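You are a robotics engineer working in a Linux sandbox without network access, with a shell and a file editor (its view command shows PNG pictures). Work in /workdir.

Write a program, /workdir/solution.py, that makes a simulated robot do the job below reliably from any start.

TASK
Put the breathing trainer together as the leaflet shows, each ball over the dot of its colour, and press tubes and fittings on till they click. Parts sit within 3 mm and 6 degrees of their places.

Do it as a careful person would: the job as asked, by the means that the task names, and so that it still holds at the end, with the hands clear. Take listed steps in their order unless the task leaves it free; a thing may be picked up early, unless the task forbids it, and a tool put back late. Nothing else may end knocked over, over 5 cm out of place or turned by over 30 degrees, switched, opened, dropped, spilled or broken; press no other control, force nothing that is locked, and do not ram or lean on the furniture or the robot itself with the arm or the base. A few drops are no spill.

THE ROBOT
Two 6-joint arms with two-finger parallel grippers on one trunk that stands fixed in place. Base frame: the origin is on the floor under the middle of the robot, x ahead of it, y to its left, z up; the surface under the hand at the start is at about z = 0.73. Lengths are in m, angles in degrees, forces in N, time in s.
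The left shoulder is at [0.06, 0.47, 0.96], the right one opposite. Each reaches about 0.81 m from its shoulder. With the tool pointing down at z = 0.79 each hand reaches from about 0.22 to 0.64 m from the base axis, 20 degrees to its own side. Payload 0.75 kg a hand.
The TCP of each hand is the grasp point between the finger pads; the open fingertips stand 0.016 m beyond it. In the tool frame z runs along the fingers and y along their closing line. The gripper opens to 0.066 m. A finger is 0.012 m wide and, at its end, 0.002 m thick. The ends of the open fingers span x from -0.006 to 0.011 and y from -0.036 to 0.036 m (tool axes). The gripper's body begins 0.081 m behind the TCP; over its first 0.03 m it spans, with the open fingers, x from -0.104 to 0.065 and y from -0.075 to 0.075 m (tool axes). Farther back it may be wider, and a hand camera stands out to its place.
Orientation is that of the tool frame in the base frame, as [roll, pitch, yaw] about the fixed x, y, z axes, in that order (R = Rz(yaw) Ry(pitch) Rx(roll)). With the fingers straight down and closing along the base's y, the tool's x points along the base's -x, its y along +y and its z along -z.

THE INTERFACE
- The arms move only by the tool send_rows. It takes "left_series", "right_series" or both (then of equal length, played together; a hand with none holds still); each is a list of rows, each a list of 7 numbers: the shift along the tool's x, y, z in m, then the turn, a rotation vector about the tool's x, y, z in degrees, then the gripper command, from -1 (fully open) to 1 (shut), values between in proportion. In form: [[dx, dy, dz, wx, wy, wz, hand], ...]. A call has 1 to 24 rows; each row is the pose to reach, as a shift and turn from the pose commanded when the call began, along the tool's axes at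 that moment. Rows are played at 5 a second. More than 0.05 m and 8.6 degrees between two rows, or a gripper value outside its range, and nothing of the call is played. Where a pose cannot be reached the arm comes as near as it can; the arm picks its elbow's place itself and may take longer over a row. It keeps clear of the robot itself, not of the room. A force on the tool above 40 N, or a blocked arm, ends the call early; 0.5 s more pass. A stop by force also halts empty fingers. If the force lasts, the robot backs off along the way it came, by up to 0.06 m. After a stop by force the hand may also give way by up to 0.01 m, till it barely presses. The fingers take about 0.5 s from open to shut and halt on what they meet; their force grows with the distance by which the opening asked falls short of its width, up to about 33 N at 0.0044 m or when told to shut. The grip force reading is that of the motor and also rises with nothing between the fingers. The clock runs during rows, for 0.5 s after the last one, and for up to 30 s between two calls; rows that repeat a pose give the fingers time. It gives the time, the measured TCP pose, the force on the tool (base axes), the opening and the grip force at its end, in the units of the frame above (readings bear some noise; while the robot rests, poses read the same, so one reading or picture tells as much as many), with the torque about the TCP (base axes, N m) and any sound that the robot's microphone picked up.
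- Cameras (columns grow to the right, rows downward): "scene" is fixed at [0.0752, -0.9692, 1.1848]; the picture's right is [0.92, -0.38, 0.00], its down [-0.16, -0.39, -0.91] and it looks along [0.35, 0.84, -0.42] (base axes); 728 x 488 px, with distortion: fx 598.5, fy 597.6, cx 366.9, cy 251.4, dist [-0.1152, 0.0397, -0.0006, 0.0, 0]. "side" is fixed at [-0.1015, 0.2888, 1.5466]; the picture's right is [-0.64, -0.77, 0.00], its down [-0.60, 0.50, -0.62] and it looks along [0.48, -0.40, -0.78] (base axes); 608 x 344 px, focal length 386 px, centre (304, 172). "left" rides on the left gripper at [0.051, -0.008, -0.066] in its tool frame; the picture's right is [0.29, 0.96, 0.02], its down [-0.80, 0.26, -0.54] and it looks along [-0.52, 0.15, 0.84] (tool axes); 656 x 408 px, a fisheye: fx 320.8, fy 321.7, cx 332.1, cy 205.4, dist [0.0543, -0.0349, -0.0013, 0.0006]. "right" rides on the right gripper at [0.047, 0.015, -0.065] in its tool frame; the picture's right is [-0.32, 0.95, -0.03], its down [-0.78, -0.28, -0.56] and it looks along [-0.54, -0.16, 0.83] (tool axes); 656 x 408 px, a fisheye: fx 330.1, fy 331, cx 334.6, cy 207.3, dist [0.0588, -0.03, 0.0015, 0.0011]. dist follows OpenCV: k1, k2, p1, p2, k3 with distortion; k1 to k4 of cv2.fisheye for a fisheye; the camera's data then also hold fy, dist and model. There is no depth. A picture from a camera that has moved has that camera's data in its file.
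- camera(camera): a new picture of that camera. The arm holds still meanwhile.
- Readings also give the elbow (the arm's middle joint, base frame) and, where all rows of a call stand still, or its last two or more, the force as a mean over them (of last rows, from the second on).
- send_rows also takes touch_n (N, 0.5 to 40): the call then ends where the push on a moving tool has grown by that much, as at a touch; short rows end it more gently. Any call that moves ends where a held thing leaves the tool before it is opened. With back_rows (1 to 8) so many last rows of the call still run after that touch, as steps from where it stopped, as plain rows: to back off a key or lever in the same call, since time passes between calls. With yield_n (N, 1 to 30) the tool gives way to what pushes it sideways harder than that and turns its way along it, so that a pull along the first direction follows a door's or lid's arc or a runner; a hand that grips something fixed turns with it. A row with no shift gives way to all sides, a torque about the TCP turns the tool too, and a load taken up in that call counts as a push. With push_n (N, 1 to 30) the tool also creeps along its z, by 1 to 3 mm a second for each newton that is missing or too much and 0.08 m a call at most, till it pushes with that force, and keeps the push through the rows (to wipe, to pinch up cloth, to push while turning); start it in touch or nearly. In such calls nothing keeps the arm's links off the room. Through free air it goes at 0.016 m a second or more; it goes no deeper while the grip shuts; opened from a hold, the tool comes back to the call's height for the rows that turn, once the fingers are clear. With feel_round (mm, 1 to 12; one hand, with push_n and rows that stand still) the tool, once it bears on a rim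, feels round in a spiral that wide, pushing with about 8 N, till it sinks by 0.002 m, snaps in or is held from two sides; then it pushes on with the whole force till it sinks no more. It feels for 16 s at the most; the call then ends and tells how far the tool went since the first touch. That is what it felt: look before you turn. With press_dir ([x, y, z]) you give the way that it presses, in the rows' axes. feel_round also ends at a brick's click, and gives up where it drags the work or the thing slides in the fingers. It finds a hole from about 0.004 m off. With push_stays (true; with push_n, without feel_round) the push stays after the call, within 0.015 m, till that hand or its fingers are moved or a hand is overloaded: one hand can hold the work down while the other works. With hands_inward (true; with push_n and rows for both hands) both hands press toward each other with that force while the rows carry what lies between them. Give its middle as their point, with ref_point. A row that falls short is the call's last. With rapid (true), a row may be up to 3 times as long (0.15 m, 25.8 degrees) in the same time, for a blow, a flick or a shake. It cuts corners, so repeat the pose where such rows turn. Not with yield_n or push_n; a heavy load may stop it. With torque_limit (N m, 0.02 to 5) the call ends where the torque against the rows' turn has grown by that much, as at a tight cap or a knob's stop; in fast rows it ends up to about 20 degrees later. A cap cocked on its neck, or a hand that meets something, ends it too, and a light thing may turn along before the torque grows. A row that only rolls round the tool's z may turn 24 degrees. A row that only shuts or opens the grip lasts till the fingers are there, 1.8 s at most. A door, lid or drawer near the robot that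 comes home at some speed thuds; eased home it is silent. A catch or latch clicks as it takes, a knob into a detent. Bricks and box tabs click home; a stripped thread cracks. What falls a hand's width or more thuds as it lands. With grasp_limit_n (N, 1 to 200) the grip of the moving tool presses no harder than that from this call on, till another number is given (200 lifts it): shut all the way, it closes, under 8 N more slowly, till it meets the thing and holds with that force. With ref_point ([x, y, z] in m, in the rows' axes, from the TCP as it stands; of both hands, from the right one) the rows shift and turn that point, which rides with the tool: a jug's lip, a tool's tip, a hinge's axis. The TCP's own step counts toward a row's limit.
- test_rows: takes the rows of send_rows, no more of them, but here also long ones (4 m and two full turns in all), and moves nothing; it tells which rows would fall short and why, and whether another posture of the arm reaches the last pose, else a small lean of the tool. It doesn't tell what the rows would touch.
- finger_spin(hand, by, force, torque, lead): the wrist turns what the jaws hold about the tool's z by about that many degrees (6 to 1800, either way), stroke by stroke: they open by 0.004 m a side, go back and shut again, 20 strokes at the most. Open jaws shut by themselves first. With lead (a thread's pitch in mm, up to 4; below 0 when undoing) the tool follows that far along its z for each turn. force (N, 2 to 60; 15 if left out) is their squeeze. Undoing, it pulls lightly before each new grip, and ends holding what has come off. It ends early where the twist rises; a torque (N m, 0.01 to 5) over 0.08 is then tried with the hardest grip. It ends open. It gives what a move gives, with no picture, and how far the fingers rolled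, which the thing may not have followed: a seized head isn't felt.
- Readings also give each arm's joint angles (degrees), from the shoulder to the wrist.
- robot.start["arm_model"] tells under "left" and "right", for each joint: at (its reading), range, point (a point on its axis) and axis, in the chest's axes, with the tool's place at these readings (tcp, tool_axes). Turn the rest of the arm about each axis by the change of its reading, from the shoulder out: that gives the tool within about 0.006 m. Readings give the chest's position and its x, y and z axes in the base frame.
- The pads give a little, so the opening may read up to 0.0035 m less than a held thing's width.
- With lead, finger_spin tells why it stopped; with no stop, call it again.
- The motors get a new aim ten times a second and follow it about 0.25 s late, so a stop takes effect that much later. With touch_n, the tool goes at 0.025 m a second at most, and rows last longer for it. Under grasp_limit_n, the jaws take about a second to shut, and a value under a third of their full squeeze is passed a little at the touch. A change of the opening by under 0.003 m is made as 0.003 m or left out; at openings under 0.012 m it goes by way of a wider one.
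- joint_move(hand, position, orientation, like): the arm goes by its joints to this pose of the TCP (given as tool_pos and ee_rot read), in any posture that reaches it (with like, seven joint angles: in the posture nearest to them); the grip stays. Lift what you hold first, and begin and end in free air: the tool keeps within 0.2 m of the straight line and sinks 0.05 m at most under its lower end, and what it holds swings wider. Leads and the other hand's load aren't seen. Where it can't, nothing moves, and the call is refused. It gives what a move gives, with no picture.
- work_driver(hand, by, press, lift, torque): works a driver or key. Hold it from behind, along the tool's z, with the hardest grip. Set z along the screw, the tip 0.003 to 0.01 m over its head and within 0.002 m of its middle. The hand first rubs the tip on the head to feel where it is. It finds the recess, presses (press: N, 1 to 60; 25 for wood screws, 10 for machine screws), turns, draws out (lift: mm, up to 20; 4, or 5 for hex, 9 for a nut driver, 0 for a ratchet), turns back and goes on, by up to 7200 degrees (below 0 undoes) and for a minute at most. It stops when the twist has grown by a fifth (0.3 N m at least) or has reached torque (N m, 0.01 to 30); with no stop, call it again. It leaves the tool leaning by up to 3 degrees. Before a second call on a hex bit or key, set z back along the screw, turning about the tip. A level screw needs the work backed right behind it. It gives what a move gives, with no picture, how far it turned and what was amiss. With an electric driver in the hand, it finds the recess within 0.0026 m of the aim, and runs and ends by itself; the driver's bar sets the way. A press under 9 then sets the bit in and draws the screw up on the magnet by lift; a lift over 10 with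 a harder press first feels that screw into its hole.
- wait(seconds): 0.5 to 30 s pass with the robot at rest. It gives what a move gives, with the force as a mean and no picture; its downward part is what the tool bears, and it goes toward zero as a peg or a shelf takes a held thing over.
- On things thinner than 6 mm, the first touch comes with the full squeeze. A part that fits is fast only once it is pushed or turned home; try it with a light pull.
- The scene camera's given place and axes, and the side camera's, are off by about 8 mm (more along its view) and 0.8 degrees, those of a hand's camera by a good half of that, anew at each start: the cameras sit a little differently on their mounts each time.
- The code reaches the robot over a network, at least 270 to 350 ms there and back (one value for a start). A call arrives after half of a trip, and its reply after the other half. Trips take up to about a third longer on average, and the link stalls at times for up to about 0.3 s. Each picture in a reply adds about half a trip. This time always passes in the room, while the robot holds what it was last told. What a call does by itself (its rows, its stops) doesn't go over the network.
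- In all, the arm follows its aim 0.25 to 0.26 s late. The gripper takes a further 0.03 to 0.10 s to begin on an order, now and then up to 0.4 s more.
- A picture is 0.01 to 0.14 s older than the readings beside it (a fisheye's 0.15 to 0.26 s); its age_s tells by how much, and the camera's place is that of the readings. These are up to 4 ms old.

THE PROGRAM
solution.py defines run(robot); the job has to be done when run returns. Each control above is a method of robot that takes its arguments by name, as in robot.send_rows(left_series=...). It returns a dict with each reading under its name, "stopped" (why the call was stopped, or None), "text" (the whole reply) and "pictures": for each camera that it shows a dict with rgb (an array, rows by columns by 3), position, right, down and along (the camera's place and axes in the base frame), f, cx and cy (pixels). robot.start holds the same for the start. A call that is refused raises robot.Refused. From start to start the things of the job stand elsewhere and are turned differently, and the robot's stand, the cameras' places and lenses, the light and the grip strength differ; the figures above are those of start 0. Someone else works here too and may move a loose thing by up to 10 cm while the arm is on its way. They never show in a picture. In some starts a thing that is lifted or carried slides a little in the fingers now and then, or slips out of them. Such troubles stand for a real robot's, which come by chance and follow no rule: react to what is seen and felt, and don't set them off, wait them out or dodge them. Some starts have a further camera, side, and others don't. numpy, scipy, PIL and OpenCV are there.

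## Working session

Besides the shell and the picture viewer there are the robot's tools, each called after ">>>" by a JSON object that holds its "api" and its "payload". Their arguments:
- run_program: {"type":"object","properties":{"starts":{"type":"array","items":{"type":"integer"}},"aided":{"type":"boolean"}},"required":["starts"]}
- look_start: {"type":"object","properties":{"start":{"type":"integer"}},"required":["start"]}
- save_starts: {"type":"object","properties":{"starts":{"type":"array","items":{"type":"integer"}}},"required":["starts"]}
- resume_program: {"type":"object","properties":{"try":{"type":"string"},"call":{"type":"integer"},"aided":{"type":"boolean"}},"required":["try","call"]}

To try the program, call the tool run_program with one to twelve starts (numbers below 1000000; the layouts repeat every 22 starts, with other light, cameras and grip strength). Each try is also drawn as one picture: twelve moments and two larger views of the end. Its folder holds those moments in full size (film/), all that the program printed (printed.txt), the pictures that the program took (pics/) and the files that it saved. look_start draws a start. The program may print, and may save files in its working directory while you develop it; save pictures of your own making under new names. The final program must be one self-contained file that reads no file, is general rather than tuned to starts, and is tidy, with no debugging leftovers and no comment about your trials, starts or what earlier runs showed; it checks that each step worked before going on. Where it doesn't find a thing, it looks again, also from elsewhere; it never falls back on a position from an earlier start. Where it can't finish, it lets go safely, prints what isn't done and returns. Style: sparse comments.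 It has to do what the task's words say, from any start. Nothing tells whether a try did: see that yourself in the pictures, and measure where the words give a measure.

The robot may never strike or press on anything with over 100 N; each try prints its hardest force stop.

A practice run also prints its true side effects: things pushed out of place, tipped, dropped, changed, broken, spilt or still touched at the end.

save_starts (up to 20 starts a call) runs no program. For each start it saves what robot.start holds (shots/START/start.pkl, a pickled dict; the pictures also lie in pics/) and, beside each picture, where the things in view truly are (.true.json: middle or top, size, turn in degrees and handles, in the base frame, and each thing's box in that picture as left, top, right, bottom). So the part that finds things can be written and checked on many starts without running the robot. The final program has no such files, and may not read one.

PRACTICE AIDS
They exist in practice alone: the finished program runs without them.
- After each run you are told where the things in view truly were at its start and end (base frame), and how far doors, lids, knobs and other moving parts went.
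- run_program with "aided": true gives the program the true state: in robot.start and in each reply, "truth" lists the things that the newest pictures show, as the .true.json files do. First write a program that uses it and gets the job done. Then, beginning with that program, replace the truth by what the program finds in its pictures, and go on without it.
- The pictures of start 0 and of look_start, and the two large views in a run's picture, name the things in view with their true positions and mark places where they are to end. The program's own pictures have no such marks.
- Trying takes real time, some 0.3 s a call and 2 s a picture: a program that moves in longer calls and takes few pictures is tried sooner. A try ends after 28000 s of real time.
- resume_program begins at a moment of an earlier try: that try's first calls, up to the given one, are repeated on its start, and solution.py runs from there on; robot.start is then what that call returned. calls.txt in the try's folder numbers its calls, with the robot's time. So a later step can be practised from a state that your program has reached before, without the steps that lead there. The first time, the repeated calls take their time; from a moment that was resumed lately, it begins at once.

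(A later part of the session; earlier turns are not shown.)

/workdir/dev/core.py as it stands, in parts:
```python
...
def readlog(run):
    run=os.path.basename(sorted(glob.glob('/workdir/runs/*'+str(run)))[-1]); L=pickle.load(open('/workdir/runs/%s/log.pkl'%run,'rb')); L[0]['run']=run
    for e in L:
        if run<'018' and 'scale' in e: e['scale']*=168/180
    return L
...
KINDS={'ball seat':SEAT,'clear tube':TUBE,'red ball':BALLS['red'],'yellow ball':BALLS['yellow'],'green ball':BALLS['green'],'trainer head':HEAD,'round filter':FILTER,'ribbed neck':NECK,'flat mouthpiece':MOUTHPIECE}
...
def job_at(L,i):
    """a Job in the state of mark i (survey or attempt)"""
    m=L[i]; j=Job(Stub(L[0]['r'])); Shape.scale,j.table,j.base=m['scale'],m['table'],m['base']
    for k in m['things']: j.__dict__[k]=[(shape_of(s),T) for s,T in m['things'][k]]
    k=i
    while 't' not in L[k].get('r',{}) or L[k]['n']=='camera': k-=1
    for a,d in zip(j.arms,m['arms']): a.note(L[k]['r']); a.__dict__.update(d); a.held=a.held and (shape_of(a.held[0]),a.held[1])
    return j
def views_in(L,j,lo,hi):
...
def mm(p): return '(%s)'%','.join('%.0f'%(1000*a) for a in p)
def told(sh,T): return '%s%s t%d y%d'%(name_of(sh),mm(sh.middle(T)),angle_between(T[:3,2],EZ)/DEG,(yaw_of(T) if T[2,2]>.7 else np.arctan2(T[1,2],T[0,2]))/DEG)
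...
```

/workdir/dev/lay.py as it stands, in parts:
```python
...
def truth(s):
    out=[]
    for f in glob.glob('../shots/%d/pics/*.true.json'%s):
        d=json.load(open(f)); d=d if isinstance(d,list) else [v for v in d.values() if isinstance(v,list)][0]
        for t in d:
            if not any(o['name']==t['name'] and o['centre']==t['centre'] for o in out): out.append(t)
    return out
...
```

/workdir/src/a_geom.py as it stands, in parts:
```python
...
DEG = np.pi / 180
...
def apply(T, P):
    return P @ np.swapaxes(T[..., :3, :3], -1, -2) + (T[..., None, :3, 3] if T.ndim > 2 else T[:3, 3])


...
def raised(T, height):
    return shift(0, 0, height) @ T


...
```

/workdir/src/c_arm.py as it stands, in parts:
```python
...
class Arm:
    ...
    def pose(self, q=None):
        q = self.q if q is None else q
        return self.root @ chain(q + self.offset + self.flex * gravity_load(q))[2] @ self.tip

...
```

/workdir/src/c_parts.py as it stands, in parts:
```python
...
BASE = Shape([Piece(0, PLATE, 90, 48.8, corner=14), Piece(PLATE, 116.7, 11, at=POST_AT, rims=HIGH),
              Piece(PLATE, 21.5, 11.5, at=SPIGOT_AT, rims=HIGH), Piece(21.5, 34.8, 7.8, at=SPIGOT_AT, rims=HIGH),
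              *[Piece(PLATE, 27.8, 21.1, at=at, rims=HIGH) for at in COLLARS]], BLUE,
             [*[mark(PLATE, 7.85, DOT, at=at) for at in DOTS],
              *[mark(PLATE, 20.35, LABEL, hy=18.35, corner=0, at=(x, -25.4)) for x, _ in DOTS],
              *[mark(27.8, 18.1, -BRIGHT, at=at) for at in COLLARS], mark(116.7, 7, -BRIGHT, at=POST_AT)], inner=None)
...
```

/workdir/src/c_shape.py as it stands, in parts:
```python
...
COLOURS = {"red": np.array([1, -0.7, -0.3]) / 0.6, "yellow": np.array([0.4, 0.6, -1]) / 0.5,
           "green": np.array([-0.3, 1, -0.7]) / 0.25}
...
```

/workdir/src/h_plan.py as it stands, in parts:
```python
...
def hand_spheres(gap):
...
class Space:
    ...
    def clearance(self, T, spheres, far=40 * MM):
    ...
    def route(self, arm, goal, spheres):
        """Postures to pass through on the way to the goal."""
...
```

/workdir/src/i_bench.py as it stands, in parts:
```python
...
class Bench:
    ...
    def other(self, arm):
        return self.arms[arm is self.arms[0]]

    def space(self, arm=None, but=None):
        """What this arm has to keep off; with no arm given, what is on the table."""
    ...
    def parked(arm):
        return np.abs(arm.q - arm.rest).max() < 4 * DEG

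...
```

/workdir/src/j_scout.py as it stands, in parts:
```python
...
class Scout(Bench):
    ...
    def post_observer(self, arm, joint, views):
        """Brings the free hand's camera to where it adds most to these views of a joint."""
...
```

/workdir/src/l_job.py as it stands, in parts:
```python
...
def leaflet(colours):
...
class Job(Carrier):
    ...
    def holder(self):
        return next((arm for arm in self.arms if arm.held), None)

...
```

```bash
cd /workdir/src; cat l_job.py; cd ../dev; cat core.py log.py rep.py
```

```text
# ---------------------------------------------------------------- the job

# A part's place on the base, how far above it the part first meets the trainer, and whether it has to click.
Step = namedtuple("Step", "name shape home entry clicks")

# Where to try a part, along and across the arm's reach; a hand that bears down slides outward.
PECKS = np.array([(-0.5, 0), (-1.8, 0), (-0.8, 2), (-0.8, -2), (1.5, 0), (-3.2, 1.5), (-3.2, -1.5)]) * MM


def leaflet(colours):
    def step(name, shape, at, z, entry, clicks=True):
        return Step(name, shape, shift(BASE.size([*at, z])), BASE.size(entry), clicks)

    return [*[step(f"seat for the {name} ball", SEAT, at, 18, 8, False) for name, at in zip(colours, COLLARS)],
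            *[step(f"tube for the {name} ball", TUBE, at, 18, 22) for name, at in zip(colours, COLLARS)],
            *[step(f"{name} ball", BALLS[name], at, 37.7, 79, False) for name, at in zip(colours, COLLARS)],
            step("head", HEAD, (-1.2, 20), 110, 9), step("filter", FILTER, SPIGOT_AT, 26, 9),
            step("neck", NECK, SPIGOT_AT, 52.8, 11.3), step("mouthpiece", MOUTHPIECE, SPIGOT_AT, 111.8, 10)]


def last_held(step):
    """Where on the base the hand lets go of the part: a ball at the top of its tube."""
    return raised(step.home, step.entry * isinstance(step.shape, Ball))


class Job(Carrier):
    def approach(self, arm, step, joint):
        """Brings the held part over its place; gives the pose on the base in which it is to go there."""
        for _ in range(3):
            held = arm.held[1]
            cost, pose, q = self.placing(arm, step.shape, inv(held), self.base @ last_held(step))
            if not np.isfinite(cost):
                self.put_aside(arm, self.base @ last_held(step))
                raise Trouble("the place is out of reach with this grip")
            goal = inv(self.base) @ pose
            self.park(self.other(arm))
            self.travel(arm, arm.solve(raised(pose @ inv(held), joint[2] - last_held(step)[2, 3] + 40 * MM), q))
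            self.align(arm, joint, 1)
            if norm(to_twist(arm.held[1] @ inv(held))[3:]) < 6 * DEG or isinstance(step.shape, Ball):
                break
        return goal

    def insert(self, arm, step):
        """Puts the held part in its place, presses it home if it has to click, and lets go."""
        joint, clicks = raised(step.home, step.entry)[:3, 3], self.clicks()
        goal = self.approach(arm, step, joint)
        gap = arm.gap

        def hand(height, offset=(0, 0)):
            T = raised(self.base @ goal @ inv(arm.held[1]), height)
            return shift(arm.outward(T[:3, 3], *offset)) @ T

        if isinstance(step.shape, Ball):
            arm.lower(hand(14 * MM), 3 * MM)
            self.align(arm, joint, 1)
            arm.lower(hand(0), 1.5 * MM)
        else:
            arm.lower(hand(step.entry + 9 * MM), 3 * MM)
            for k, offset in enumerate(PECKS):
                self.align(arm, joint, 2 + (k == 1) - (step.shape in (SEAT, FILTER) and k < 2))
                arm.lower(hand(step.entry + 2.5 * MM, offset), 0.8 * MM)
                mark_('peck', k=k, shape=step.shape, home=step.home, T=hand(0, offset), arm=arm)
                if arm.sink(hand(0, offset), arm.held[1][:3, 3]) < min(6 * MM, step.entry - 3.5 * MM) or self.clicks() > clicks:
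                    break
                mark_('stuck', k=k, shape=step.shape, home=step.home, T=hand(0, offset), arm=arm)
                arm.rise(step.entry + 10 * MM - (arm.pose() - hand(0))[2, 3])
                if k == len(PECKS) - 1 or arm.gap < gap - 1.3 * MM:
                    self.put_aside(arm, self.base @ goal)
                    raise Trouble("the part does not go on")
            mark_('sunk', k=k, shape=step.shape, home=step.home, T=hand(0, offset), arm=arm)
            for k in range(3 * step.clicks):
                if k:
                    self.align(arm, joint, 2)
                    arm.glide(hand(0), speed=0.015, free=False)
                    arm.sway(hand(0), arm.held[1][:3, 3], 1.5 * MM, 5)
                if self.clicks() > clicks or arm.press(arm.held[1][:3, 3]):
                    break
        mark_('let', k=0, shape=step.shape, home=step.home, T=hand(0), arm=arm)
        arm.release(SLACK)
        arm.rise(LIFTS[-1])

    def thumb(self, step):
        """Presses a part that stands in its place home from above, with the fingers shut; true if it clicked."""
        shape = step.shape
        top = self.base @ raised(step.home, shape.size(shape.height) - 22 * MM * (shape is TUBE))
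        T = top @ turn(2, np.arange(0, 360, 15) * DEG)[:, None] @ turn(1, np.pi + np.arange(-40, 41, 10) * DEG)
        choices = []
        for arm in self.arms:
            cost, q = self.space().descent(arm, T, hand_spheres(0))
            cost += (angle_between(T[..., :3, 2], -EZ) / (20 * DEG)) ** 2
            best = np.unravel_index(cost.argmin(), cost.shape)
            choices.append((cost[best], arm, inv(self.base) @ T[best], q[best]))
        cost, arm, hand, q = min(choices, key=lambda c: c[0])
        if not np.isfinite(cost):
            raise Trouble("no hand can press the part home")
        self.fitted.append((shape, raised(step.home, MM)))
        try:
            self.park(self.other(arm))
            self.travel(arm, arm.solve(raised(self.base @ hand, LIFTS[-1]), q))
            arm.open(WIDEST)
            fit = self.sight_trainer(self.picture(arm), self.base)
        finally:
            self.fitted.pop()
        self.base = fit.T if fit else self.base
        arm.open(0)
        arm.lower(raised(self.base @ hand, 30 * MM), 1.5 * MM)
        met = 3 * MM < arm.sink(raised(self.base @ hand, -10 * MM), np.zeros(3), radii=()) < 20 * MM
        clicked = met and arm.press(np.zeros(3))
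        mark_('let', k=9, shape=step.shape, home=step.home, T=self.base @ hand, arm=arm)
        arm.rise(LIFTS[-1])
        return clicked

    def holder(self):
        return next((arm for arm in self.arms if arm.held), None)

    def back_off(self):
        for arm in self.arms * 2:
            if self.space().clearance(arm.pose(), hand_spheres(arm.gap)) < 25 * MM:
                arm.rise(45 * MM)

    def search(self, step, attempt, point):
        """Looks the table over anew, and closely round a point; true if the part turns out to stand in its place."""
        arm = self.arms[step.shape in STOCK["right"]]
        views = self.overview(arm, 0.01 * min(attempt, 4))
        views += self.look_round(arm, np.r_[point[:2], self.table], 0.28, self.dice.normal((0.2, 0), 0.3, (2, 2)))
        if step.shape not in self.take_stock(views, STOCK[arm.side], AREAS[arm.side]):
            return False
        if self.handled and self.at_home(arm, step.shape, step.home):
            return True
        other = self.other(arm)
        self.take_stock(views + self.overview(other, 0.01 * min(attempt, 4)), [step.shape], TABLE)
        return False

    def regain(self, step, attempt):
        """Gets its bearings after something went wrong; true if the part turns out to stand in its place."""
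        arm = self.holder() or min(self.arms, key=lambda a: a.pose()[2, 3])
        point = arm.pose()[:3, 3]
        self.back_off()
        self.find_base(self.other(arm) if arm.held else arm)
        if not arm.held and self.search(step, attempt, point):
            return True
        astray = self.awkward(self.base) > self.settled + 2 and self.unfitted(HEAD)
        if arm.held and (astray or attempt % 3 == 0):
            self.put_aside(arm, self.base @ last_held(step))
        if astray:
            self.shift_base()
        return False

    def fit(self, step):
        problem, clicks, self.handled = None, self.clicks(), False
        for attempt in range(8):
            try:
                mark_('attempt', job=self, name=step.name, attempt=attempt, problem=problem)
                if step.clicks and self.clicks() > clicks:
                    if self.holder():
                        self.holder().release(SLACK)
                    return self.back_off()
                if not attempt or not self.regain(step, attempt):
                    arm = self.holder() or self.fetch(step.shape, self.base @ last_held(step))
                    self.insert(arm, step)
                    if not step.clicks and not self.at_home(arm, step.shape, step.home):
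                        raise Trouble("it does not show in its place")
                if not step.clicks or self.clicks() > clicks or self.thumb(step):
                    return
                raise Trouble("it does not click")
            except (Trouble, self.robot.Refused) as error:
                problem = error
        raise Trouble(problem)

    def prepare(self):
        """Surveys the table and brings the base within reach; gives the colours of its dots."""
        for attempt in range(4):
            try:
                colours = self.survey(0.03 * bool(attempt))
                mark_('survey', job=self)
                self.shift_base()
                return colours
            except (Trouble, self.robot.Refused) as error:
                problem = error
                mark_('note', text=str(error))
                self.let_go()
        raise Trouble(problem)

    def let_go(self):
        """Sets down whatever a hand still holds and lifts the hands off the table."""
        for arm in self.arms:
            with contextlib.suppress(Trouble, self.robot.Refused):
                if arm.held and arm.held[0] is not BASE:
                    self.put_aside(arm, self.base)
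            with contextlib.suppress(Trouble, self.robot.Refused):
                self.put_down_here(arm)
                self.back_off()


def run(robot):
    job = Job(robot)
    steps = leaflet(COLOURS)
    try:
        steps = leaflet(job.prepare())
        for step in steps:
            job.fit(step)
            job.fitted.append((step.shape, step.home))
        print("The trainer is put together.")
    except Trouble as problem:
        print(f"Not fitted: {', '.join(step.name for step in steps[len(job.fitted):])} ({problem}).")
        job.let_go()
    for arm in job.arms:
        with contextlib.suppress(Trouble, robot.Refused):
            job.park(arm)
import pickle,glob,sys,time,os
SRC='/workdir/src/'
for _f in open(SRC+'order.txt').read().split(): exec(compile(open(SRC+_f).read(),SRC+_f,'exec'))
np.set_printoptions(precision=2,suppress=True,linewidth=200)
class Stub:
    def __init__(s,start): s.start=start
def readlog(run):
    run=os.path.basename(sorted(glob.glob('/workdir/runs/*'+str(run)))[-1]); L=pickle.load(open('/workdir/runs/%s/log.pkl'%run,'rb')); L[0]['run']=run
    for e in L:
        if run<'018' and 'scale' in e: e['scale']*=168/180
    return L
def pic(L,i):
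    s=L[i]['kw']['camera']; p=L[i]['r']['pictures'][s]
    return dict(p,rgb=cv2.imread('/workdir/runs/%s/%s'%(L[0]['run'],p['rgb']))[...,::-1].copy()) if isinstance(p['rgb'],str) else p
def shape_of(n): return BALLS.get(n) or globals()[n]
def view_at(L,i):
    """the last picture before mark i, with that mark's calibration"""
    m=L[i]; a=Arm(Stub(L[0]['r']),m['side']); a.__dict__.update(m['cal']); Shape.scale=m['scale']
    while L[i]['n']!='camera' or L[i]['kw']['camera']!=a.side: i-=1
    j=i
    while 't' not in L[j].get('r',{}) or L[j]['n']=='camera': j-=1
    a.note(L[j]['r']); v=View(pic(L,i),a); v.i=i; v.truth=L[i]['r'].get('truth'); return v
def load(run):
    L=readlog(run); rb=Stub(L[0]['r']); arms={s:Arm(rb,s) for s in('left','right')}; views=[]; tag=None
    for s,a in arms.items(): v=View(rb.start['pictures'][s],a); v.tag='start'; v.truth=rb.start.get('truth'); v.i=0; views.append(v)
    for i,e in enumerate(L[1:]):
        if e['n']=='mark': tag=e['what']
        elif 't' in e.get('r',{}):
            for a in arms.values(): a.note(e['r'])
        elif e['n']=='camera' and e['kw']['camera'] in arms:
            s=e['kw']['camera']; v=View(pic(L,i+1),arms[s]); v.tag=tag; v.truth=e['r'].get('truth'); v.i=i+1; views.append(v)
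    return arms,views,L
def draw(v,things,k=1,crop=None,gain=True,mask=False):
    im=v.rgb[...,::-1].astype('f'); im=np.clip(im*(230/np.percentile(im,98) if gain else 1),0,255).astype('u1')
    if mask: im[v.clear==0]=im[v.clear==0]//2+np.array([60,0,0],'u1')
    im=cv2.resize(im,None,fx=k,fy=k,interpolation=cv2.INTER_CUBIC); c=None
    for shape,T in things:
        P,X,step,con=outline(v,shape,T); o,w,seen=measure(v,X,step,con,2); uv=(v.project(X)+.5)*k-.5; c=uv.mean(0) if c is None else c
        for u,o,w,s in zip(uv,o,w,seen):
            if s: cv2.circle(im,tuple(int(round(a)) for a in u),0 if k<2 else 1,(0,255,255) if w>0 and abs(o)<1 else (0,0,255),-1)
    if crop: im=cv2.getRectSubPix(im,(crop,crop) if np.isscalar(crop) else crop,tuple(float(round(a)) for a in c))
    return im
def sheet(ims,cols,out='/workdir/tmp/a.png'):
    ims=list(ims); ims+=[ims[0]*0]*(-len(ims)%cols); cv2.imwrite(out,np.vstack([np.hstack(ims[i:i+cols]) for i in range(0,len(ims),cols)]))
def prepared(run,n=99):
    arms,views,L=load(run); A=list(arms.values()); f='/workdir/runs/%s/cal.pkl'%run
    if os.path.exists(f):
        st,table,B,Shape.scale=pickle.load(open(f,'rb'))
        for a,d in zip(A,st): a.__dict__.update(d)
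    else:
        Shape.scale=0.965
        for a in A: find_eye(a,[v for v in views if v.arm is a and v.gap>.064][:6])
        for v in views: v.place()
        S=[]
        for v in views[:n]:
            q=sight_base(v,.73)
            if q: S.append(Sighting(v,q))
        table,B=calibrate(A,S); print(run,[int(s.epoch) for s in S],B[:3,3],Shape.scale)
        pickle.dump(([{k:a.__dict__[k] for k in('eye','offset','flex','root','tip')} for a in A],table,B,Shape.scale),open(f,'wb'))
    for v in views: v.place()
    return arms,views,L,table,B
KINDS={'ball seat':SEAT,'clear tube':TUBE,'red ball':BALLS['red'],'yellow ball':BALLS['yellow'],'green ball':BALLS['green'],'trainer head':HEAD,'round filter':FILTER,'ribbed neck':NECK,'flat mouthpiece':MOUTHPIECE}
def truths(L,name):
    out=[]
    for e in L:
        for t in e.get('r',{}).get('truth') or []:
            if t['name']==name and not any(norm(np.subtract(t['centre'],o['centre']))<.004 for o in out): out.append(t)
    return out
def mark_(*a,**k): pass
_SH={'B0':BOARDS[0],'B1':BOARDS[1],'U0':UNSEEN[0][0],'U1':UNSEEN[1][0]}
def shape_of(n): return BALLS.get(n) or _SH.get(n) or globals()[n]
def name_of(shape): return next((k for k,v in [*_SH.items(),*BALLS.items(),*globals().items()] if v is shape and k not in('shape','sh','s')),None)
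def job_at(L,i):
    """a Job in the state of mark i (survey or attempt)"""
    m=L[i]; j=Job(Stub(L[0]['r'])); Shape.scale,j.table,j.base=m['scale'],m['table'],m['base']
    for k in m['things']: j.__dict__[k]=[(shape_of(s),T) for s,T in m['things'][k]]
    k=i
    while 't' not in L[k].get('r',{}) or L[k]['n']=='camera': k-=1
    for a,d in zip(j.arms,m['arms']): a.note(L[k]['r']); a.__dict__.update(d); a.held=a.held and (shape_of(a.held[0]),a.held[1])
    return j
def views_in(L,j,lo,hi):
    out=[]
    for i in range(lo,hi):
        e=L[i]
        if e['n']=='camera' and e['kw']['camera'] in('left','right'):
            a=j.arms[e['kw']['camera']=='right']; v=View(pic(L,i),a); v.i=v.index=i; v.truth=e['r'].get('truth'); out.append(v)
        elif 't' in e.get('r',{}):
            for a in j.arms: a.note(e['r'])
    return out
def marks(L,*what): return [i for i,e in enumerate(L) if e['n']=='mark' and e['what'] in what]
def mm(p): return '(%s)'%','.join('%.0f'%(1000*a) for a in p)
def told(sh,T): return '%s%s t%d y%d'%(name_of(sh),mm(sh.middle(T)),angle_between(T[:3,2],EZ)/DEG,(yaw_of(T) if T[2,2]>.7 else np.arctan2(T[1,2],T[0,2]))/DEG)
def surveys(): return sorted(os.path.basename(os.path.dirname(f)) for f in glob.glob('/workdir/runs/*/log.pkl') if '/009_' in f or os.path.basename(os.path.dirname(f))>'018')
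def survey_of(run):
    """views, table, base, fixtures, log up to the survey's end"""
    if run<'018':
        arms,views,L,table,B=prepared(run); return views,table,B,find_fixtures([v.without([(BASE,B)]) for v in views],table),L
    L=readlog(run); k=marks(L,'survey')
    if not k or k[0]<20: return None
    j=job_at(L,k[0]); return views_in(L,j,1,k[0]),j.table,j.base,j.fixtures,L[:k[0]]
NM={v:k for k,v in KINDS.items()}; NM[BASE]='breathing trainer base'
def true_at(L,i,shape,p):
    while 'r' not in L[i]: i-=1
    c=[t for t in L[i]['r'].get('truth') or [] if t['name']==NM[shape]]
    return min(c,key=lambda t:norm(p-t['centre'])) if c else None
def gauge(L):
    """rigid move from the calibrated frame to the true one"""
    A,B=[],[]
    for i in marks(L,'sight','base'):
        m=L[i]; sh=shape_of(m['shape']); Shape.scale=m['scale']; p=sh.middle(m['T'])+(HEAD.size(4.9)*EZ if sh is HEAD else 0)*0; t=true_at(L,i,sh,p)
        if t and m['score']>.4 and norm(p-t['centre'])<.012: A.append(p); B.append(t['centre'])
    if not A: return np.eye(4)
    A,B=np.array(A),np.array(B); c=shift(A.mean(0))
    x=least_squares(lambda x:np.r_[(apply(c@from_twist(x)@inv(c),A)-B).ravel()*1000,x[3:]/.01],np.zeros(6),loss='soft_l1').x
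    return c@from_twist(x)@inv(c)
def runs(*pats): return sorted(os.path.basename(os.path.dirname(f)) for p in pats for f in glob.glob('/workdir/runs/%s*/log.pkl'%p))

import os as _os, pickle as _pk, time as _time, traceback as _tb
np.set_printoptions(precision=2, suppress=True, linewidth=200)
LOG = []; STATE = globals().get("STATE", {}); _LAST = [0]
def name_of(shape):
    return next((k for k, v in [*globals().items(), *BALLS.items(), ('B0', BOARDS[0]), ('B1', BOARDS[1]), ('U0', UNSEEN[0][0]), ('U1', UNSEEN[1][0])] if v is shape), None)
def shape_of(n): return {'B0': BOARDS[0], 'B1': BOARDS[1], 'U0': UNSEEN[0][0], 'U1': UNSEEN[1][0], **BALLS, **globals()}[n]
class Logged:
    def __init__(s, r): s._r = r; s.start = dict(r.start, **STATE.get("start", {})); s.Refused = r.Refused; LOG.append(dict(n='start', kw={}, r=dict(s.start))); s.truth = r.start.get('truth')
    def __getattr__(s, n):
        def call(**kw):
            if len(LOG) > 3200: raise KeyError('too long')
            try: r = getattr(s._r, n)(**kw)
            except s.Refused as e:
                LOG.append(dict(n=n, kw=kw, refused=str(e))); raise
            LOG.append(dict(n=n, kw=kw, r=dict(r)))
            if r.get('pictures'):
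                _os.makedirs('mine', exist_ok=True); LOG[-1]['r']['pictures'] = {}; _LAST[0] = len(LOG) - 1
                for k, p in r['pictures'].items():
                    f = 'mine/%04d_%s.png' % (len(LOG) - 1, k); cv2.imwrite(f, np.ascontiguousarray(p['rgb'][..., ::-1])); LOG[-1]['r']['pictures'][k] = dict(p, rgb=f)
            if r.get('truth'): s.truth = r['truth']
            return r
        return call
_vi = View.__init__
def _vinit(s, *a): _vi(s, *a); s.index = _LAST[0]
View.__init__ = _vinit
_names = lambda things: [(name_of(s), T) for s, T in things]
_ARM = ('eye', 'offset', 'flex', 'root', 'tip', 'heading', 'friction', 'doubt', 'jaw', 'command', 'clicks')
def mark_(n, **kw):
    if 'shape' in kw: kw['shape'] = name_of(kw['shape'])
    for k in ('loose', 'fitted'):
        if k in kw: kw[k] = _names(kw[k])
    if 'arm' in kw:
        a = kw.pop('arm'); kw.update(side=a.side, pose=a.pose(), gap=a.gap, cal={k: a.__dict__[k] for k in _ARM[:5]}, command=a.command.copy(), q=a.q.copy(), held=a.held and a.held[1], force=a.force)
    if 'job' in kw:
        j = kw.pop('job'); kw.update(table=j.table, base=j.base, things={k: _names(j.__dict__[k]) for k in ('fixtures', 'loose', 'fitted')},
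            arms=[copy.deepcopy(dict({k: a.__dict__[k] for k in _ARM}, held=a.held and _names([a.held])[0])) for a in j.arms])
    if kw.get('problem') is not None:
        kw['where'] = [f.name for f in _tb.extract_tb(kw['problem'].__traceback__)][1:]; kw['problem'] = str(kw['problem'])
    LOG.append(dict(n='mark', what=n, scale=Shape.scale, **kw))
    if n == 'attempt':
        dump()
        if STATE.get('name') == kw['name'] and kw['attempt'] < STATE['attempt']: raise Trouble('resumed')
def dump(): _pk.dump(LOG, open('log.pkl', 'wb'))
if STATE:
    def _survey(j):
        Shape.scale, j.table, j.base = STATE['scale'], STATE['table'], STATE['base']
        for k in ('fixtures', 'loose'): j.__dict__[k] = [(shape_of(s), T) for s, T in STATE['things'][k]]
        for a, d in zip(j.arms, STATE['arms']): a.__dict__.update(d); a.held = a.held and (shape_of(a.held[0]), a.held[1])
        j.settled = j.awkward(j.base); return list(COLOURS)
    Job.prepare = _survey; _fit = Job.fit
    def _fit2(j, step):
        k = len(j.fitted) - len(STATE['things']['fitted'])
        if 0 <= k < STATE.get('count', 99): _fit(j, step)
    Job.fit = _fit2
_run = run
def run(robot):
    try: _run(Logged(robot))
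    except Exception: _tb.print_exc(limit=-3)
    dump()
# python rep.py RUN [kinds|all|brief] [lo hi]
from core import *
np.set_printoptions(precision=1)
def tw(A,B,sh): return '%s %s'%((sh.middle(A)-sh.middle(B))*1000,to_twist(A@inv(B))[3:]/DEG)
def mm(p): return '(%s)'%','.join('%.0f'%(1000*a) for a in p)
def pose(n,T): return '%s%s t%d y%d'%(n,mm(shape_of(n).middle(T)),angle_between(T[:3,2],EZ)/DEG,(yaw_of(T) if T[2,2]>.7 else np.arctan2(T[1,2],T[0,2]))/DEG)
L=readlog(sys.argv[1]); want=sys.argv[2].split(',') if len(sys.argv)>2 and sys.argv[2]!='all' else None; lo,hi=map(int,sys.argv[3:5]) if len(sys.argv)>4 else (0,1e9)
known=[]
for i,e in enumerate(L):
    tr=e.get('r',{}).get('truth'); out=[]
    for t in [t for t in tr or [] if 'tilt' in t]:
        if not any(o['name']==t['name'] and norm(np.subtract(o['centre'],t['centre']))<.003 and abs(o['tilt']-t['tilt'])<4 for o in known):
            out.append('%s%s t%d y%d'%(t['name'].split()[-1] if 'ball' not in t['name'][1:] else t['name'].split()[0],mm(t['centre']),t['tilt'],t['yaw'])); known.append(t)
    if not lo<=i<=hi: continue
    if out and want and 'truth' in want: print(i,'  TRUTH',e['n'],' '.join(out))
    if want and 'calls' in want and e['n']!='mark' and 'r' in e and 't' in e['r']:
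        s=e['kw'].get('hand') or ('left' if 'left_series' in e['kw'] else 'right' if 'right_series' in e['kw'] else None)
        if s: print(i,'  ',e['n'],s[0],mm(e['r'][s+'_tool_pos']),'gap %.1f'%(e['r'][s+'_finger_gap']*1000),np.array(e['r'][s+'_ft_force']),e['r'].get('heard') or '')
    if 'refused' in e: print(i,'REFUSED',e['refused'][:150])
    if e.get('r',{}).get('stopped'): print(i,'STOPPED',e['r']['stopped'][:90])
    if e.get('r',{}).get('heard') and 'snap' not in str(e['r']['heard']): print(i,'HEARD',e['r']['heard'])
    if e['n']!='mark': continue
    w=e['what']; Shape.scale=e.get('scale',1)
    if want and w not in want and 'marks' not in want and not (w=='attempt' and e['attempt']) and w!='note': continue
    if w in('sight','base','held','home'): print(i,w,e['side'][0],e['shape'],'%.2f'%e['score'],e.get('seen',''),tw(e['T'],e['T0'],shape_of(e['shape'])),pose(e['shape'],e['T']) if w=='sight' else '')
    elif w=='joint': print(i,w,e['side'][0],e['shape'],tw(e['T'],e['T0'],shape_of(e['shape'])),' '.join('%d/%d'%tuple(t) for t in e['tally']))
    elif w=='down': print(i,w,(e['pose']-e['T'])[:3,3]*1000,'lean %d'%(angle_between(e['pose'][:3,2],-EZ)/DEG))
    elif w=='shut': print(i,w,'%.1f'%(e['gap']*1000))
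    elif w in('peck','stuck','sunk','let'): print(i,w,e['k'],e['shape'],(e['pose']-e['T'])[:3,3]*1000,'lean %d'%(angle_between(e['pose'][:3,2],-EZ)/DEG))
    elif w=='force': print(i,w,e['F'],e['force'],e['off']*1000,e['clicks'])
    elif w=='attempt': print(i,w,e['name'],e['attempt'],e['problem'],e.get('where',''))
    elif w=='stock': print(i,w,'; '.join(pose(*t) for t in e['loose']))
    elif w=='survey': print(i,w,pose('BASE',e['base']),'table %.4f scale %.3f'%(e['table'],e['scale']))
    elif w=='shift': print(i,w,'%.1f %.1f'%(e['now'],e['then']),e['T'] is not None and pose('BASE',e['T']))
    elif w=='note': print(i,w,e['text'])
    elif w in('choose','aside'): print(i,w,'%.1f'%e['cost'])
```

```bash
cd /workdir/dev; cat dry.py t12.py t25.py rs.py; ls ../runs | tail -30; df -h /workdir | tail -1
```

```text
exec(open("core.py").read())
import lay,traceback
from multiprocessing import Pool
M=[]
def mark_(n,**k): M.append((n,k))
def name_of(shape): return next(k for k,v in [*globals().items(),*BALLS.items()] if v is shape)
class Fake:
    class Refused(Exception): pass
    def __init__(s,n): s.start=pickle.load(open('/workdir/shots/%d/start.pkl'%n,'rb')); s.r=dict(s.start); s.n=0
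def play(a,commands,**k):
    a.command=commands[-1]; a.q=a.command+a.lag(a.command,a.heading); a.gap=(1-a.jaw)/2*WIDEST
    if a.jaw>.99: a.gap=a.want
    return True
Arm.play=play; Arm.learn=lambda *a:None
def swing(a,q): a.q=q; a.command=q-a.lag(q,a.heading); a.robot.n+=1
Arm.swing=swing
def press(a,p): a.clicks+=1; return True
Arm.press=press
class V:
    def __init__(s,a): s.T=a.pose()@a.eye
def align(s,arm,joint,count):
    if count>1 and s.parked(s.other(arm)):
        s.post_observer(arm,apply(s.base,joint),[V(arm)])
        if s.parked(s.other(arm)): mark_('note',text='NOWATCH')
Job.picture=lambda s,a:V(a); Job.sight_part=lambda s,v,shape,T:T; Job.align=align; Job.sight_held=lambda *a:None; Job.find_base=lambda *a:None; Job.at_home=lambda *a:True
def regain(*a): raise KeyError
Job.regain=regain
_pick=Job.pick
def pick(s,plan): plan.arm.want=width_of(plan.thing[0])-.002; mark_('pick',plan=plan); _pick(s,plan)
Job.pick=pick
def world(job,n,seed):
    tr=lay.truth(n); b=[t for t in tr if 'base' in t['name']][0]; Shape.scale=b['size'][0]/.18; job.table=b['foot_top_z'][0]; rng=np.random.default_rng(seed*100+n)
    job.base=shift(*b['centre'][:2],job.table)@turn(2,b['yaw']*DEG); job.fixtures=[]
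    for sh,nm in zip(BOARDS,('white tube board','grey fittings board')):
        job.fixtures+=[(sh,shift(*t['centre'][:2],job.table)@turn(2,(t['yaw']+90)*DEG)) for t in tr if t['name']==nm][:1]
    job.fixtures.append((LEAFLET,shift(b['centre'][0]+.19,b['centre'][1]-.06,job.table)@turn(2,-np.pi/2)@turn(0,60*DEG)@shift(0,.1485,0)))
    for t in tr:
        if t['name'] in KINDS:
            sh=KINDS[t['name']]; R=turn(2,(t['yaw']+rng.uniform(0,360)*(t['tilt']>45))*DEG)@(lying(sh,0)[-(t["tilt"]<87)] if t['tilt']>45 and not isinstance(sh,Ball) else np.eye(4))
            job.loose.append((sh,shift(t['centre']-sh.middle(R))@R))
def one(a):
    n,seed=a; M.clear(); job=Job(Fake(n)); t0=time.time(); out='%2d '%n
    try:
        out+='v%d '%sum(len(job.overview(a,0)) for a in job.arms); world(job,n,seed)
        job.shift_base()
        sh=[k for m,k in M if m=='shift']; out+='>'.join('%.1f'%k['now'] for k in sh)+' (%.2f %.2f %d) '%(*job.base[:2,3],yaw_of(job.base)/DEG)
        for step in leaflet(COLOURS):
            M.clear(); out+=' '+name_of(step.shape)[0]
            if any(t[0] is step.shape for t in job.loose):
                try: job.fit(step)
                except KeyError: out+='FAIL(%s)'%M[-1][1]['problem']; job.arms[0].held=job.arms[1].held=None
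                for m,k in M:
                    if m=='choose': out+='%.1f'%k['cost']
                    if m=='aside': out+='[A%.1f]'%k['cost']
                    if m=='note': out+=k['text']
                    if m=='pick' and step.shape in(TUBE,NECK,MOUTHPIECE): p=k['plan']; out+='%s%d'%(p.arm.side[0],np.round(angle_between(p.grip[:3,2],-EZ)/DEG/10))
            job.fitted.append((step.shape,step.home))
    except Trouble as e: out+='TROUBLE %s %s'%(e,[f.name for f in traceback.extract_tb(e.__traceback__)][1:])
    return out+' n%d t%d'%(job.robot.n,time.time()-t0)
if __name__=='__main__':
    for r in Pool(2).imap(one,[(n,int(sys.argv[1])) for n in (map(int,sys.argv[2:]) if sys.argv[2:] else range(22))]): print(r)
from core import *
from multiprocessing import Pool
cv2.setNumThreads(1)
def one(run):
    s=survey_of(run)
    if not s: return run
    views,table,B,X,L=s; t0=time.time()
    vs=[v.without([t for t in X if t[0] is LEAFLET]+[STAND,(BASE,B)]) for v in views]; F=[]
    for side in ('right','left'): F+=find_parts([v for v in vs if v.arm.side==side],STOCK[side],table,AREAS[side],[(BASE,B)]+F)
    out=run[-3:]+' n%d'%len(F)
    for nm,sh in KINDS.items():
        tr=truths(L,nm); out+=' |'
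        for T in [T for s,T in F if s is sh]:
            near=best_views([v for v in vs if (v.arm.side=='right')==(sh in STOCK['right'])],sh,T); f=refine(near,sh,T)
            out+=' %d'%(100*(tube_score(near,T) if sh is TUBE else f.score))
            if not tr: continue
            t=min(tr,key=lambda t:norm(sh.middle(T)-t['centre'])); e=norm(sh.middle(T)-t['centre'])*1e3
            tilt=angle_between(T[:3,2],EZ)/DEG; dt=abs(tilt-t['tilt']) if sh is not TUBE else abs(abs(tilt-90)-abs(t['tilt']-90))
            out+=('E%d'%e if e>11 else '')+('T%d/%d'%(tilt,t['tilt']) if (dt>5 or 10<t['tilt']<40) and not isinstance(sh,Ball) else '')
            if sh is HEAD: out+=' %s %.1f/%.1f'%(np.cos(t['yaw']*DEG-np.arctan2(T[1,0],T[0,0]))>0,legibility(near,T),legibility(near,T@turn(2,np.pi)))
    return out+' t%.0f'%(time.time()-t0)
for r in Pool(2).map(one,[r for r in surveys() if len(sys.argv)<2 or any(a in r for a in sys.argv[1:])]): print(r)
# seat model dimensions on held views
from core import *
def cases(run,S,kinds=('held',)):
    L=readlog(run); G=gauge(L)
    for i in marks(L,*kinds):
        m=L[i]; sh=shape_of(m['shape']); Shape.scale=m['scale']; H=G@m['pose'] if m['what']=='held' else G; t=true_at(L,i,sh,sh.middle(H@m['T']))
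        if not t or sh is not S or norm(sh.middle(H@m['T'])-t['centre'])>.0035: continue
        v=view_at(L,i); yield (v.riding() if m['what']=='held' else v),m['T'],m['scale']
def tune(C,make,x,steps,rounds=2):
    def score(x):
        sh=make(*x); s=0
        for v,T,Shape.scale in C: s+=Fit([v],sh,T,[1.5*MM]*3+[2*DEG]*3,(5,3,2)).score
        return s/len(C)
    x=np.array(x,float); best=score(x); print(x,round(best,3))
    for r in range(rounds):
        for k in np.nonzero(steps)[0]:
            for sg in(1,-1):
                n=0
                while True:
                    y=x.copy(); y[k]+=sg*steps[k]/(r+1); s=score(y)
                    if s<=best: break
                    x,best,n=y,s,1
                if n: break
        print(x,round(best,3))
if __name__=='__main__':
    C=[c for r in runs('019') for c in cases(r,SEAT)][::2]
    def make(h,r1,r2,z2,inner=ANY):
        s=Shape([Piece(0,h,13.5)],ANY,[mark(h,r1,ANY),mark(h-z2,r2,-BRIGHT)],inner=inner); s.STEPS=np.array([6,12]); return s
    tune(C,lambda x:SEAT,[0],[0],0); tune(C,make,[22,6,4.3,2],[.3,.2,.2,.3])
from core import *
import base64
L=readlog(sys.argv[1]); i=int(sys.argv[2]); m=dict(L[i]); assert 'things' in m
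if len(sys.argv)>3: m['count']=int(sys.argv[3])
s=L[0]['r']; m['start']=dict(arm_model=s['arm_model'],pictures={k:dict(p,rgb=None) for k,p in s['pictures'].items()}); m['start']['chest position']=s['chest position']
print(L[0]['run'],'call',sum(e['n']!='mark' and 'refused' not in e for e in L[1:i]))
open('/workdir/dev/state.py','w').write('\nimport base64, pickle\nSTATE = pickle.loads(base64.b64decode(%r))\n'%base64.b64encode(pickle.dumps(m)))
010_start118
010_start124
010_start129
011_start118
012_start115
012_start118
012_start129
013_start115
014_start115
015_start115
016_start115
017_start115
018_start220
018_start221
018_start222
018_start223
018_start224
018_start225
019_start226
019_start227
019_start228
019_start229
019_start230
019_start231
019_start232
019_start233
019_start234
019_start235
019_start236
019_start237
/dev/vda        252G  3.8G   78G   5% /
```

```bash
cd /workdir/dev; for r in 229 235 237; do echo == $r; python rep.py 019_start$r xx | cut -c1-220 | tail -14; done
```

```text
== 229
224 REFUSED it found no way there; nothing moved
559 attempt head 1 no free way for the hand ['insert', 'align', 'observe', 'post_observer', 'travel', 'route']
588 attempt head 2 no free way for the hand ['insert', 'align', 'observe', 'post_observer', 'travel', 'route']
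617 attempt head 3 no free way for the hand ['insert', 'align', 'observe', 'post_observer', 'travel', 'route']
627 attempt head 4 there is no place to put the part down ['regain', 'put_aside']
654 attempt head 5 no free way for the hand ['insert', 'align', 'observe', 'post_observer', 'travel', 'route']
683 attempt head 6 no free way for the hand ['insert', 'align', 'observe', 'post_observer', 'travel', 'route']
694 attempt head 7 there is no place to put the part down ['regain', 'put_aside']
722 STOPPED stopped in row 3 (right hand): the force on the tool changed by as much as was asked; the 
== 235
86 STOPPED stopped in row 3 (right hand): the force on the tool changed by as much as was asked; the 
321 REFUSED it found no way there; nothing moved
604 attempt head 1 no free way for the hand ['insert', 'align', 'observe', 'post_observer', 'travel', 'route']
633 attempt head 2 no free way for the hand ['insert', 'align', 'observe', 'post_observer', 'travel', 'route']
662 attempt head 3 no free way for the hand ['insert', 'align', 'observe', 'post_observer', 'travel', 'route']
673 attempt head 4 there is no place to put the part down ['regain', 'put_aside']
700 attempt head 5 no free way for the hand ['insert', 'align', 'observe', 'post_observer', 'travel', 'route']
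729 attempt head 6 no free way for the hand ['insert', 'align', 'observe', 'post_observer', 'travel', 'route']
740 attempt head 7 there is no place to put the part down ['regain', 'put_aside']
769 STOPPED stopped in row 5 (right hand): the force on the tool changed by as much as was asked; the 
== 237
83 REFUSED it found no way there; nothing moved
84 REFUSED it found no way there; nothing moved
87 REFUSED it found no way there; nothing moved
95 STOPPED stopped in row 2 (left hand): the force on the tool changed by as much as was asked; the c
271 REFUSED it found no way there; nothing moved
272 REFUSED it found no way there; nothing moved
716 attempt head 1 no free way for the hand ['insert', 'align', 'observe', 'post_observer', 'travel', 'route']
744 attempt head 2 no free way for the hand ['insert', 'align', 'observe', 'post_observer', 'travel', 'route']
772 attempt head 3 no free way for the hand ['insert', 'align', 'observe', 'post_observer', 'travel', 'route']
783 attempt head 4 there is no place to put the part down ['regain', 'put_aside']
810 attempt head 5 no free way for the hand ['insert', 'align', 'observe', 'post_observer', 'travel', 'route']
838 attempt head 6 no free way for the hand ['insert', 'align', 'observe', 'post_observer', 'travel', 'route']
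849 attempt head 7 there is no place to put the part down ['regain', 'put_aside']
878 STOPPED stopped in row 5 (right hand): the force on the tool changed by as much as was asked; the 
```

```bash
cd /workdir/dev; cat > t26.py <<'E'
from core import *
for run,i in (('019_start229',559),('019_start235',604),('019_start237',716)):
    L=readlog(run); j=job_at(L,i); arm=j.holder(); o=j.other(arm)
    print(run,arm.side,'other q',o.q/DEG,'parked',j.parked(o),'base',told(BASE,j.base),'hand',mm(arm.pose()[:3,3]),'other',mm(o.pose()[:3,3]))
    step=leaflet(COLOURS)[9]; joint=apply(j.base,raised(step.home,step.entry)[:3,3])
    goals=[]
    j.travel=lambda a,q:goals.append(q); o.open=lambda g:None
    k=[k for k in range(i) if L[k]['n']=='camera' and L[k]['kw']['camera']==o.side][-1]; print('last other picture',k)
    for views in ([],views_in(L,j,k-1,k+1)):
        j.post_observer(arm,joint,views); q=goals[-1]; sp=j.space(o); S=hand_spheres(o.gap)
        print(' goal',q/DEG,mm(o.pose(q)[:3,3]),'clear start %.0f goal %.0f'%(1e3*sp.clearance(o.pose(),S),1e3*sp.clearance(o.pose(q),S)))
        try: print(len(sp.route(o,q,S)))
        except Trouble as e: print(e)
E
python t26.py
```

```text
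019_start229 right other q [-21.76  50.41  67.56 -68.64  86.54 -41.84] parked False base BASE(402,-31,792) t0 y35 hand (390,-17,872) other (460,92,894)
last other picture 557
 goal [-23.31  48.73  87.18 -83.17  79.08  10.85] (424,83,853) clear start 40 goal 27
1
 goal [ -85.06   27.     98.31 -112.95  -53.6    40.44] (262,-12,894) clear start 40 goal 37
no free way for the hand
019_start235 right other q [-24.03  46.37  81.95 -74.96  82.56 -52.78] parked False base BASE(371,-39,781) t0 y30 hand (360,-22,861) other (416,83,884)
last other picture 602
 goal [-21.94  46.11  96.68 -83.66  82.91  -3.05] (386,108,858) clear start 40 goal 37
1
 goal [-96.06  33.21  89.89  59.51  80.3  -33.41] (199,23,902) clear start 40 goal 37
no free way for the hand
019_start237 right other q [-21.73  40.6  100.37 -92.65  71.94 -21.21] parked False base BASE(397,-6,792) t0 y29 hand (389,12,875) other (413,99,856)
last other picture 714
 goal [ -23.22   36.44  109.09 -100.82   66.5   -32.69] (404,101,855) clear start 24 goal 33
1
 goal [ -89.95   18.02  115.52 -102.06  -52.5   -16.92] (223,27,909) clear start 24 goal 37
no free way for the hand
```

```bash
cd /workdir/dev; cat > t27.py <<'E'
from core import *
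import lay
im=np.full((700,1300,3),255,'u1'); px=lambda p:(int(600-p[1]*1000),int(850-p[0]*1000))
col={'seat':(120,120,120),'tube':(255,128,0),'ball':(0,0,255),'head':(255,0,0),'filter':(0,180,0),'neck':(180,180,0),'mouthpiece':(255,0,255),'base':(0,0,0)}
for x in np.arange(.2,.81,.1): cv2.line(im,px((x,.6)),px((x,-.7)),(220,220,220)); cv2.putText(im,'%.1f'%x,px((x,.6)),0,.4,(0,0,0))
for y in np.arange(-.6,.61,.1): cv2.line(im,px((.15,y)),px((.85,y)),(220,220,220)); cv2.putText(im,'%.1f'%y,px((.16,y)),0,.4,(0,0,0))
for n in range(22):
    for t in lay.truth(n):
        if t['name'] in KINDS or 'trainer base' in t['name']:
            k=t['name'].split()[-1]; cv2.circle(im,px(t['centre']),7 if k=='base' else 4,col[k],-1 if k!='base' else 2)
cv2.imwrite('/workdir/tmp/a.png',im)
E
python t27.py; python rep.py 019_start236 marks,truth 300 520 | cut -c1-200 | grep -v "^[0-9]* base" | head -70
```

```text
301 force 26 [ 0.9 -0.9 18.9] [ 0.3 -0.9 -0.6] 0
303 force 30 [-2.9  1.  21.9] [-0.3 -0.7 -0.7] 0
305 force 33 [-3.3  1.3 24.7] [-1.1 -1.1 -1.3] 0
307 force 36 [ 1.2 -3.8 26.2] [-1.8 -1.7 -1.7] 0
311 held l TUBE 0.32 0.32 [ 0.8  1.  -1.1] [-0.2 -0.2 -0.5] 
316 joint l TUBE [-0.2  0.   0.7] [ 0.2 -0.1  0. ] 50/146 36/131
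317   TRUTH send_rows tube(353,-23,824) t178 y50
320 force 9 [-0.8 -0.4  9.5] [0. 0. 0.] 0
322 force 16 [-2.   2.4 14.8] [-0.   0.  -0.2] 0
324 force 22 [-1.4  2.3 18.3] [-0.  -0.1 -0.3] 0
326 force 26 [ 0.6  0.2 20.1] [ 0.1 -0.2 -0.4] 0
328 force 30 [-3.8  2.9 22.7] [-0.1 -0.3 -0.5] 0
329   TRUTH send_rows tube(351,-25,823) t177 y49
330 force 33 [-2.8  0.9 24.1] [-1.9 -2.2 -1.2] 0
332 force 36 [-0.6 -1.4 23.9] [-1.9 -2.2 -1.2] 0
336 held l TUBE 0.36 0.36 [-1.   0.8  1.1] [-0.3 -1.4 -0.5] 
341 joint l TUBE [-0.4 -0.3 -0.4] [ 0.5 -0.3  0.1] 59/155 25/134
345 force 9 [-1.1 -0.2  9. ] [-0.1 -0.2 -0. ] 0
347 force 16 [-3.5  3.4 13.6] [ 0.  -0.3 -0.2] 0
349 force 22 [ 0.9 -0.3 17.8] [ 0.1 -1.  -0.2] 0
351 force 26 [-1.1  0.1 20.3] [-0.1 -1.3 -0.4] 0
353 force 30 [-0.1 -1.7 21.8] [-0.9 -1.6 -0.8] 0
355 force 33 [-2.9  0.9 23.1] [-1.3 -1.6 -1.1] 0
357 force 36 [-1.  -1.3 24.1] [-2.7 -2.6 -1.7] 0
359 let 0 TUBE [-4.8 -5.8 -0.1] lean 43
360   TRUTH send_rows tube(354,-16,804) t179 y66
376 force 9 [-1.3 -3.6  8.1] [ 0.2 -0.1 -0.4] 0
378 force 16 [-1.7 -2.2 13. ] [ 0.2 -0.  -0.6] 0
380 force 22 [ 0.1  0.  17.4] [ 0.2 -0.  -0.7] 0
382 force 26 [-2.2 -3.4 19.4] [ 0.2  0.1 -0.8] 0
384 force 30 [-2.  -1.9 19.4] [-0.1 -0.1 -1.9] 1
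386 let 9 TUBE [ 0.9  0.4 -1.2] lean 0
387   TRUTH send_rows base(381,-1,860) t0 y69 seat(370,23,831) t0 y-15 seat(386,65,831) t0 y128 seat(354,-18,832) t0 y-13 tube(354,-17,869) t180 y68
388 attempt tube for the yellow ball 0 None 
389 choose 1.5
390   TRUTH joint_move base(354,-530,1031) t8 y-149 seat(351,-556,1002) t8 y126 seat(312,-579,997) t8 y-91 seat(389,-534,1007) t8 y128 tube(384,-534,1044) t172 y-150
395 sight l TUBE 0.45 162.0 [-3.2 -0.9 -0.4] [ 0.1  0.1 -0. ] TUBE(547,267,759) t89 y130
400 sight l TUBE 0.38 194.0 [-0.1  0.1  0. ] [-0.  -0.   0.1] TUBE(547,267,759) t89 y130
403 down [ 0.2 -0.3 -0.3] lean 29
404   TRUTH send_rows tube(554,261,760) t90 y-141
405 shut 31.2
406   TRUTH send_rows tube(555,262,801) t90 y-142
409 held l TUBE 0.43 0.43 [-0.1  0.8  0.4] [-0.6 -0.  -1. ] 
410   TRUTH joint_move tube(517,120,905) t71 y47
411   TRUTH joint_move base(373,-528,794) t0 y-148 seat(367,-554,765) t0 y164 seat(330,-578,765) t0 y-66 seat(404,-531,765) t0 y132 tube(404,-531,803) t180 y-148 tube(372,24,866) t2 y43
411 HEARD thud, thud
414 held l TUBE 0.49 0.49 [ 0.  -1.1 -0.8] [ 0.7 -0.6  1.2] 
427 attempt tube for the yellow ball 1 the base is no longer there ['insert', 'approach', 'align']
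428   TRUTH joint_move tube(410,539,1064) t67 y-20
451 attempt tube for the yellow ball 2 the base is not in sight ['regain', 'find_base']
473 attempt tube for the yellow ball 3 the base is not in sight ['regain', 'find_base']
495 attempt tube for the yellow ball 4 the base is not in sight ['regain', 'find_base']
517 attempt tube for the yellow ball 5 the base is not in sight ['regain', 'find_base']
```

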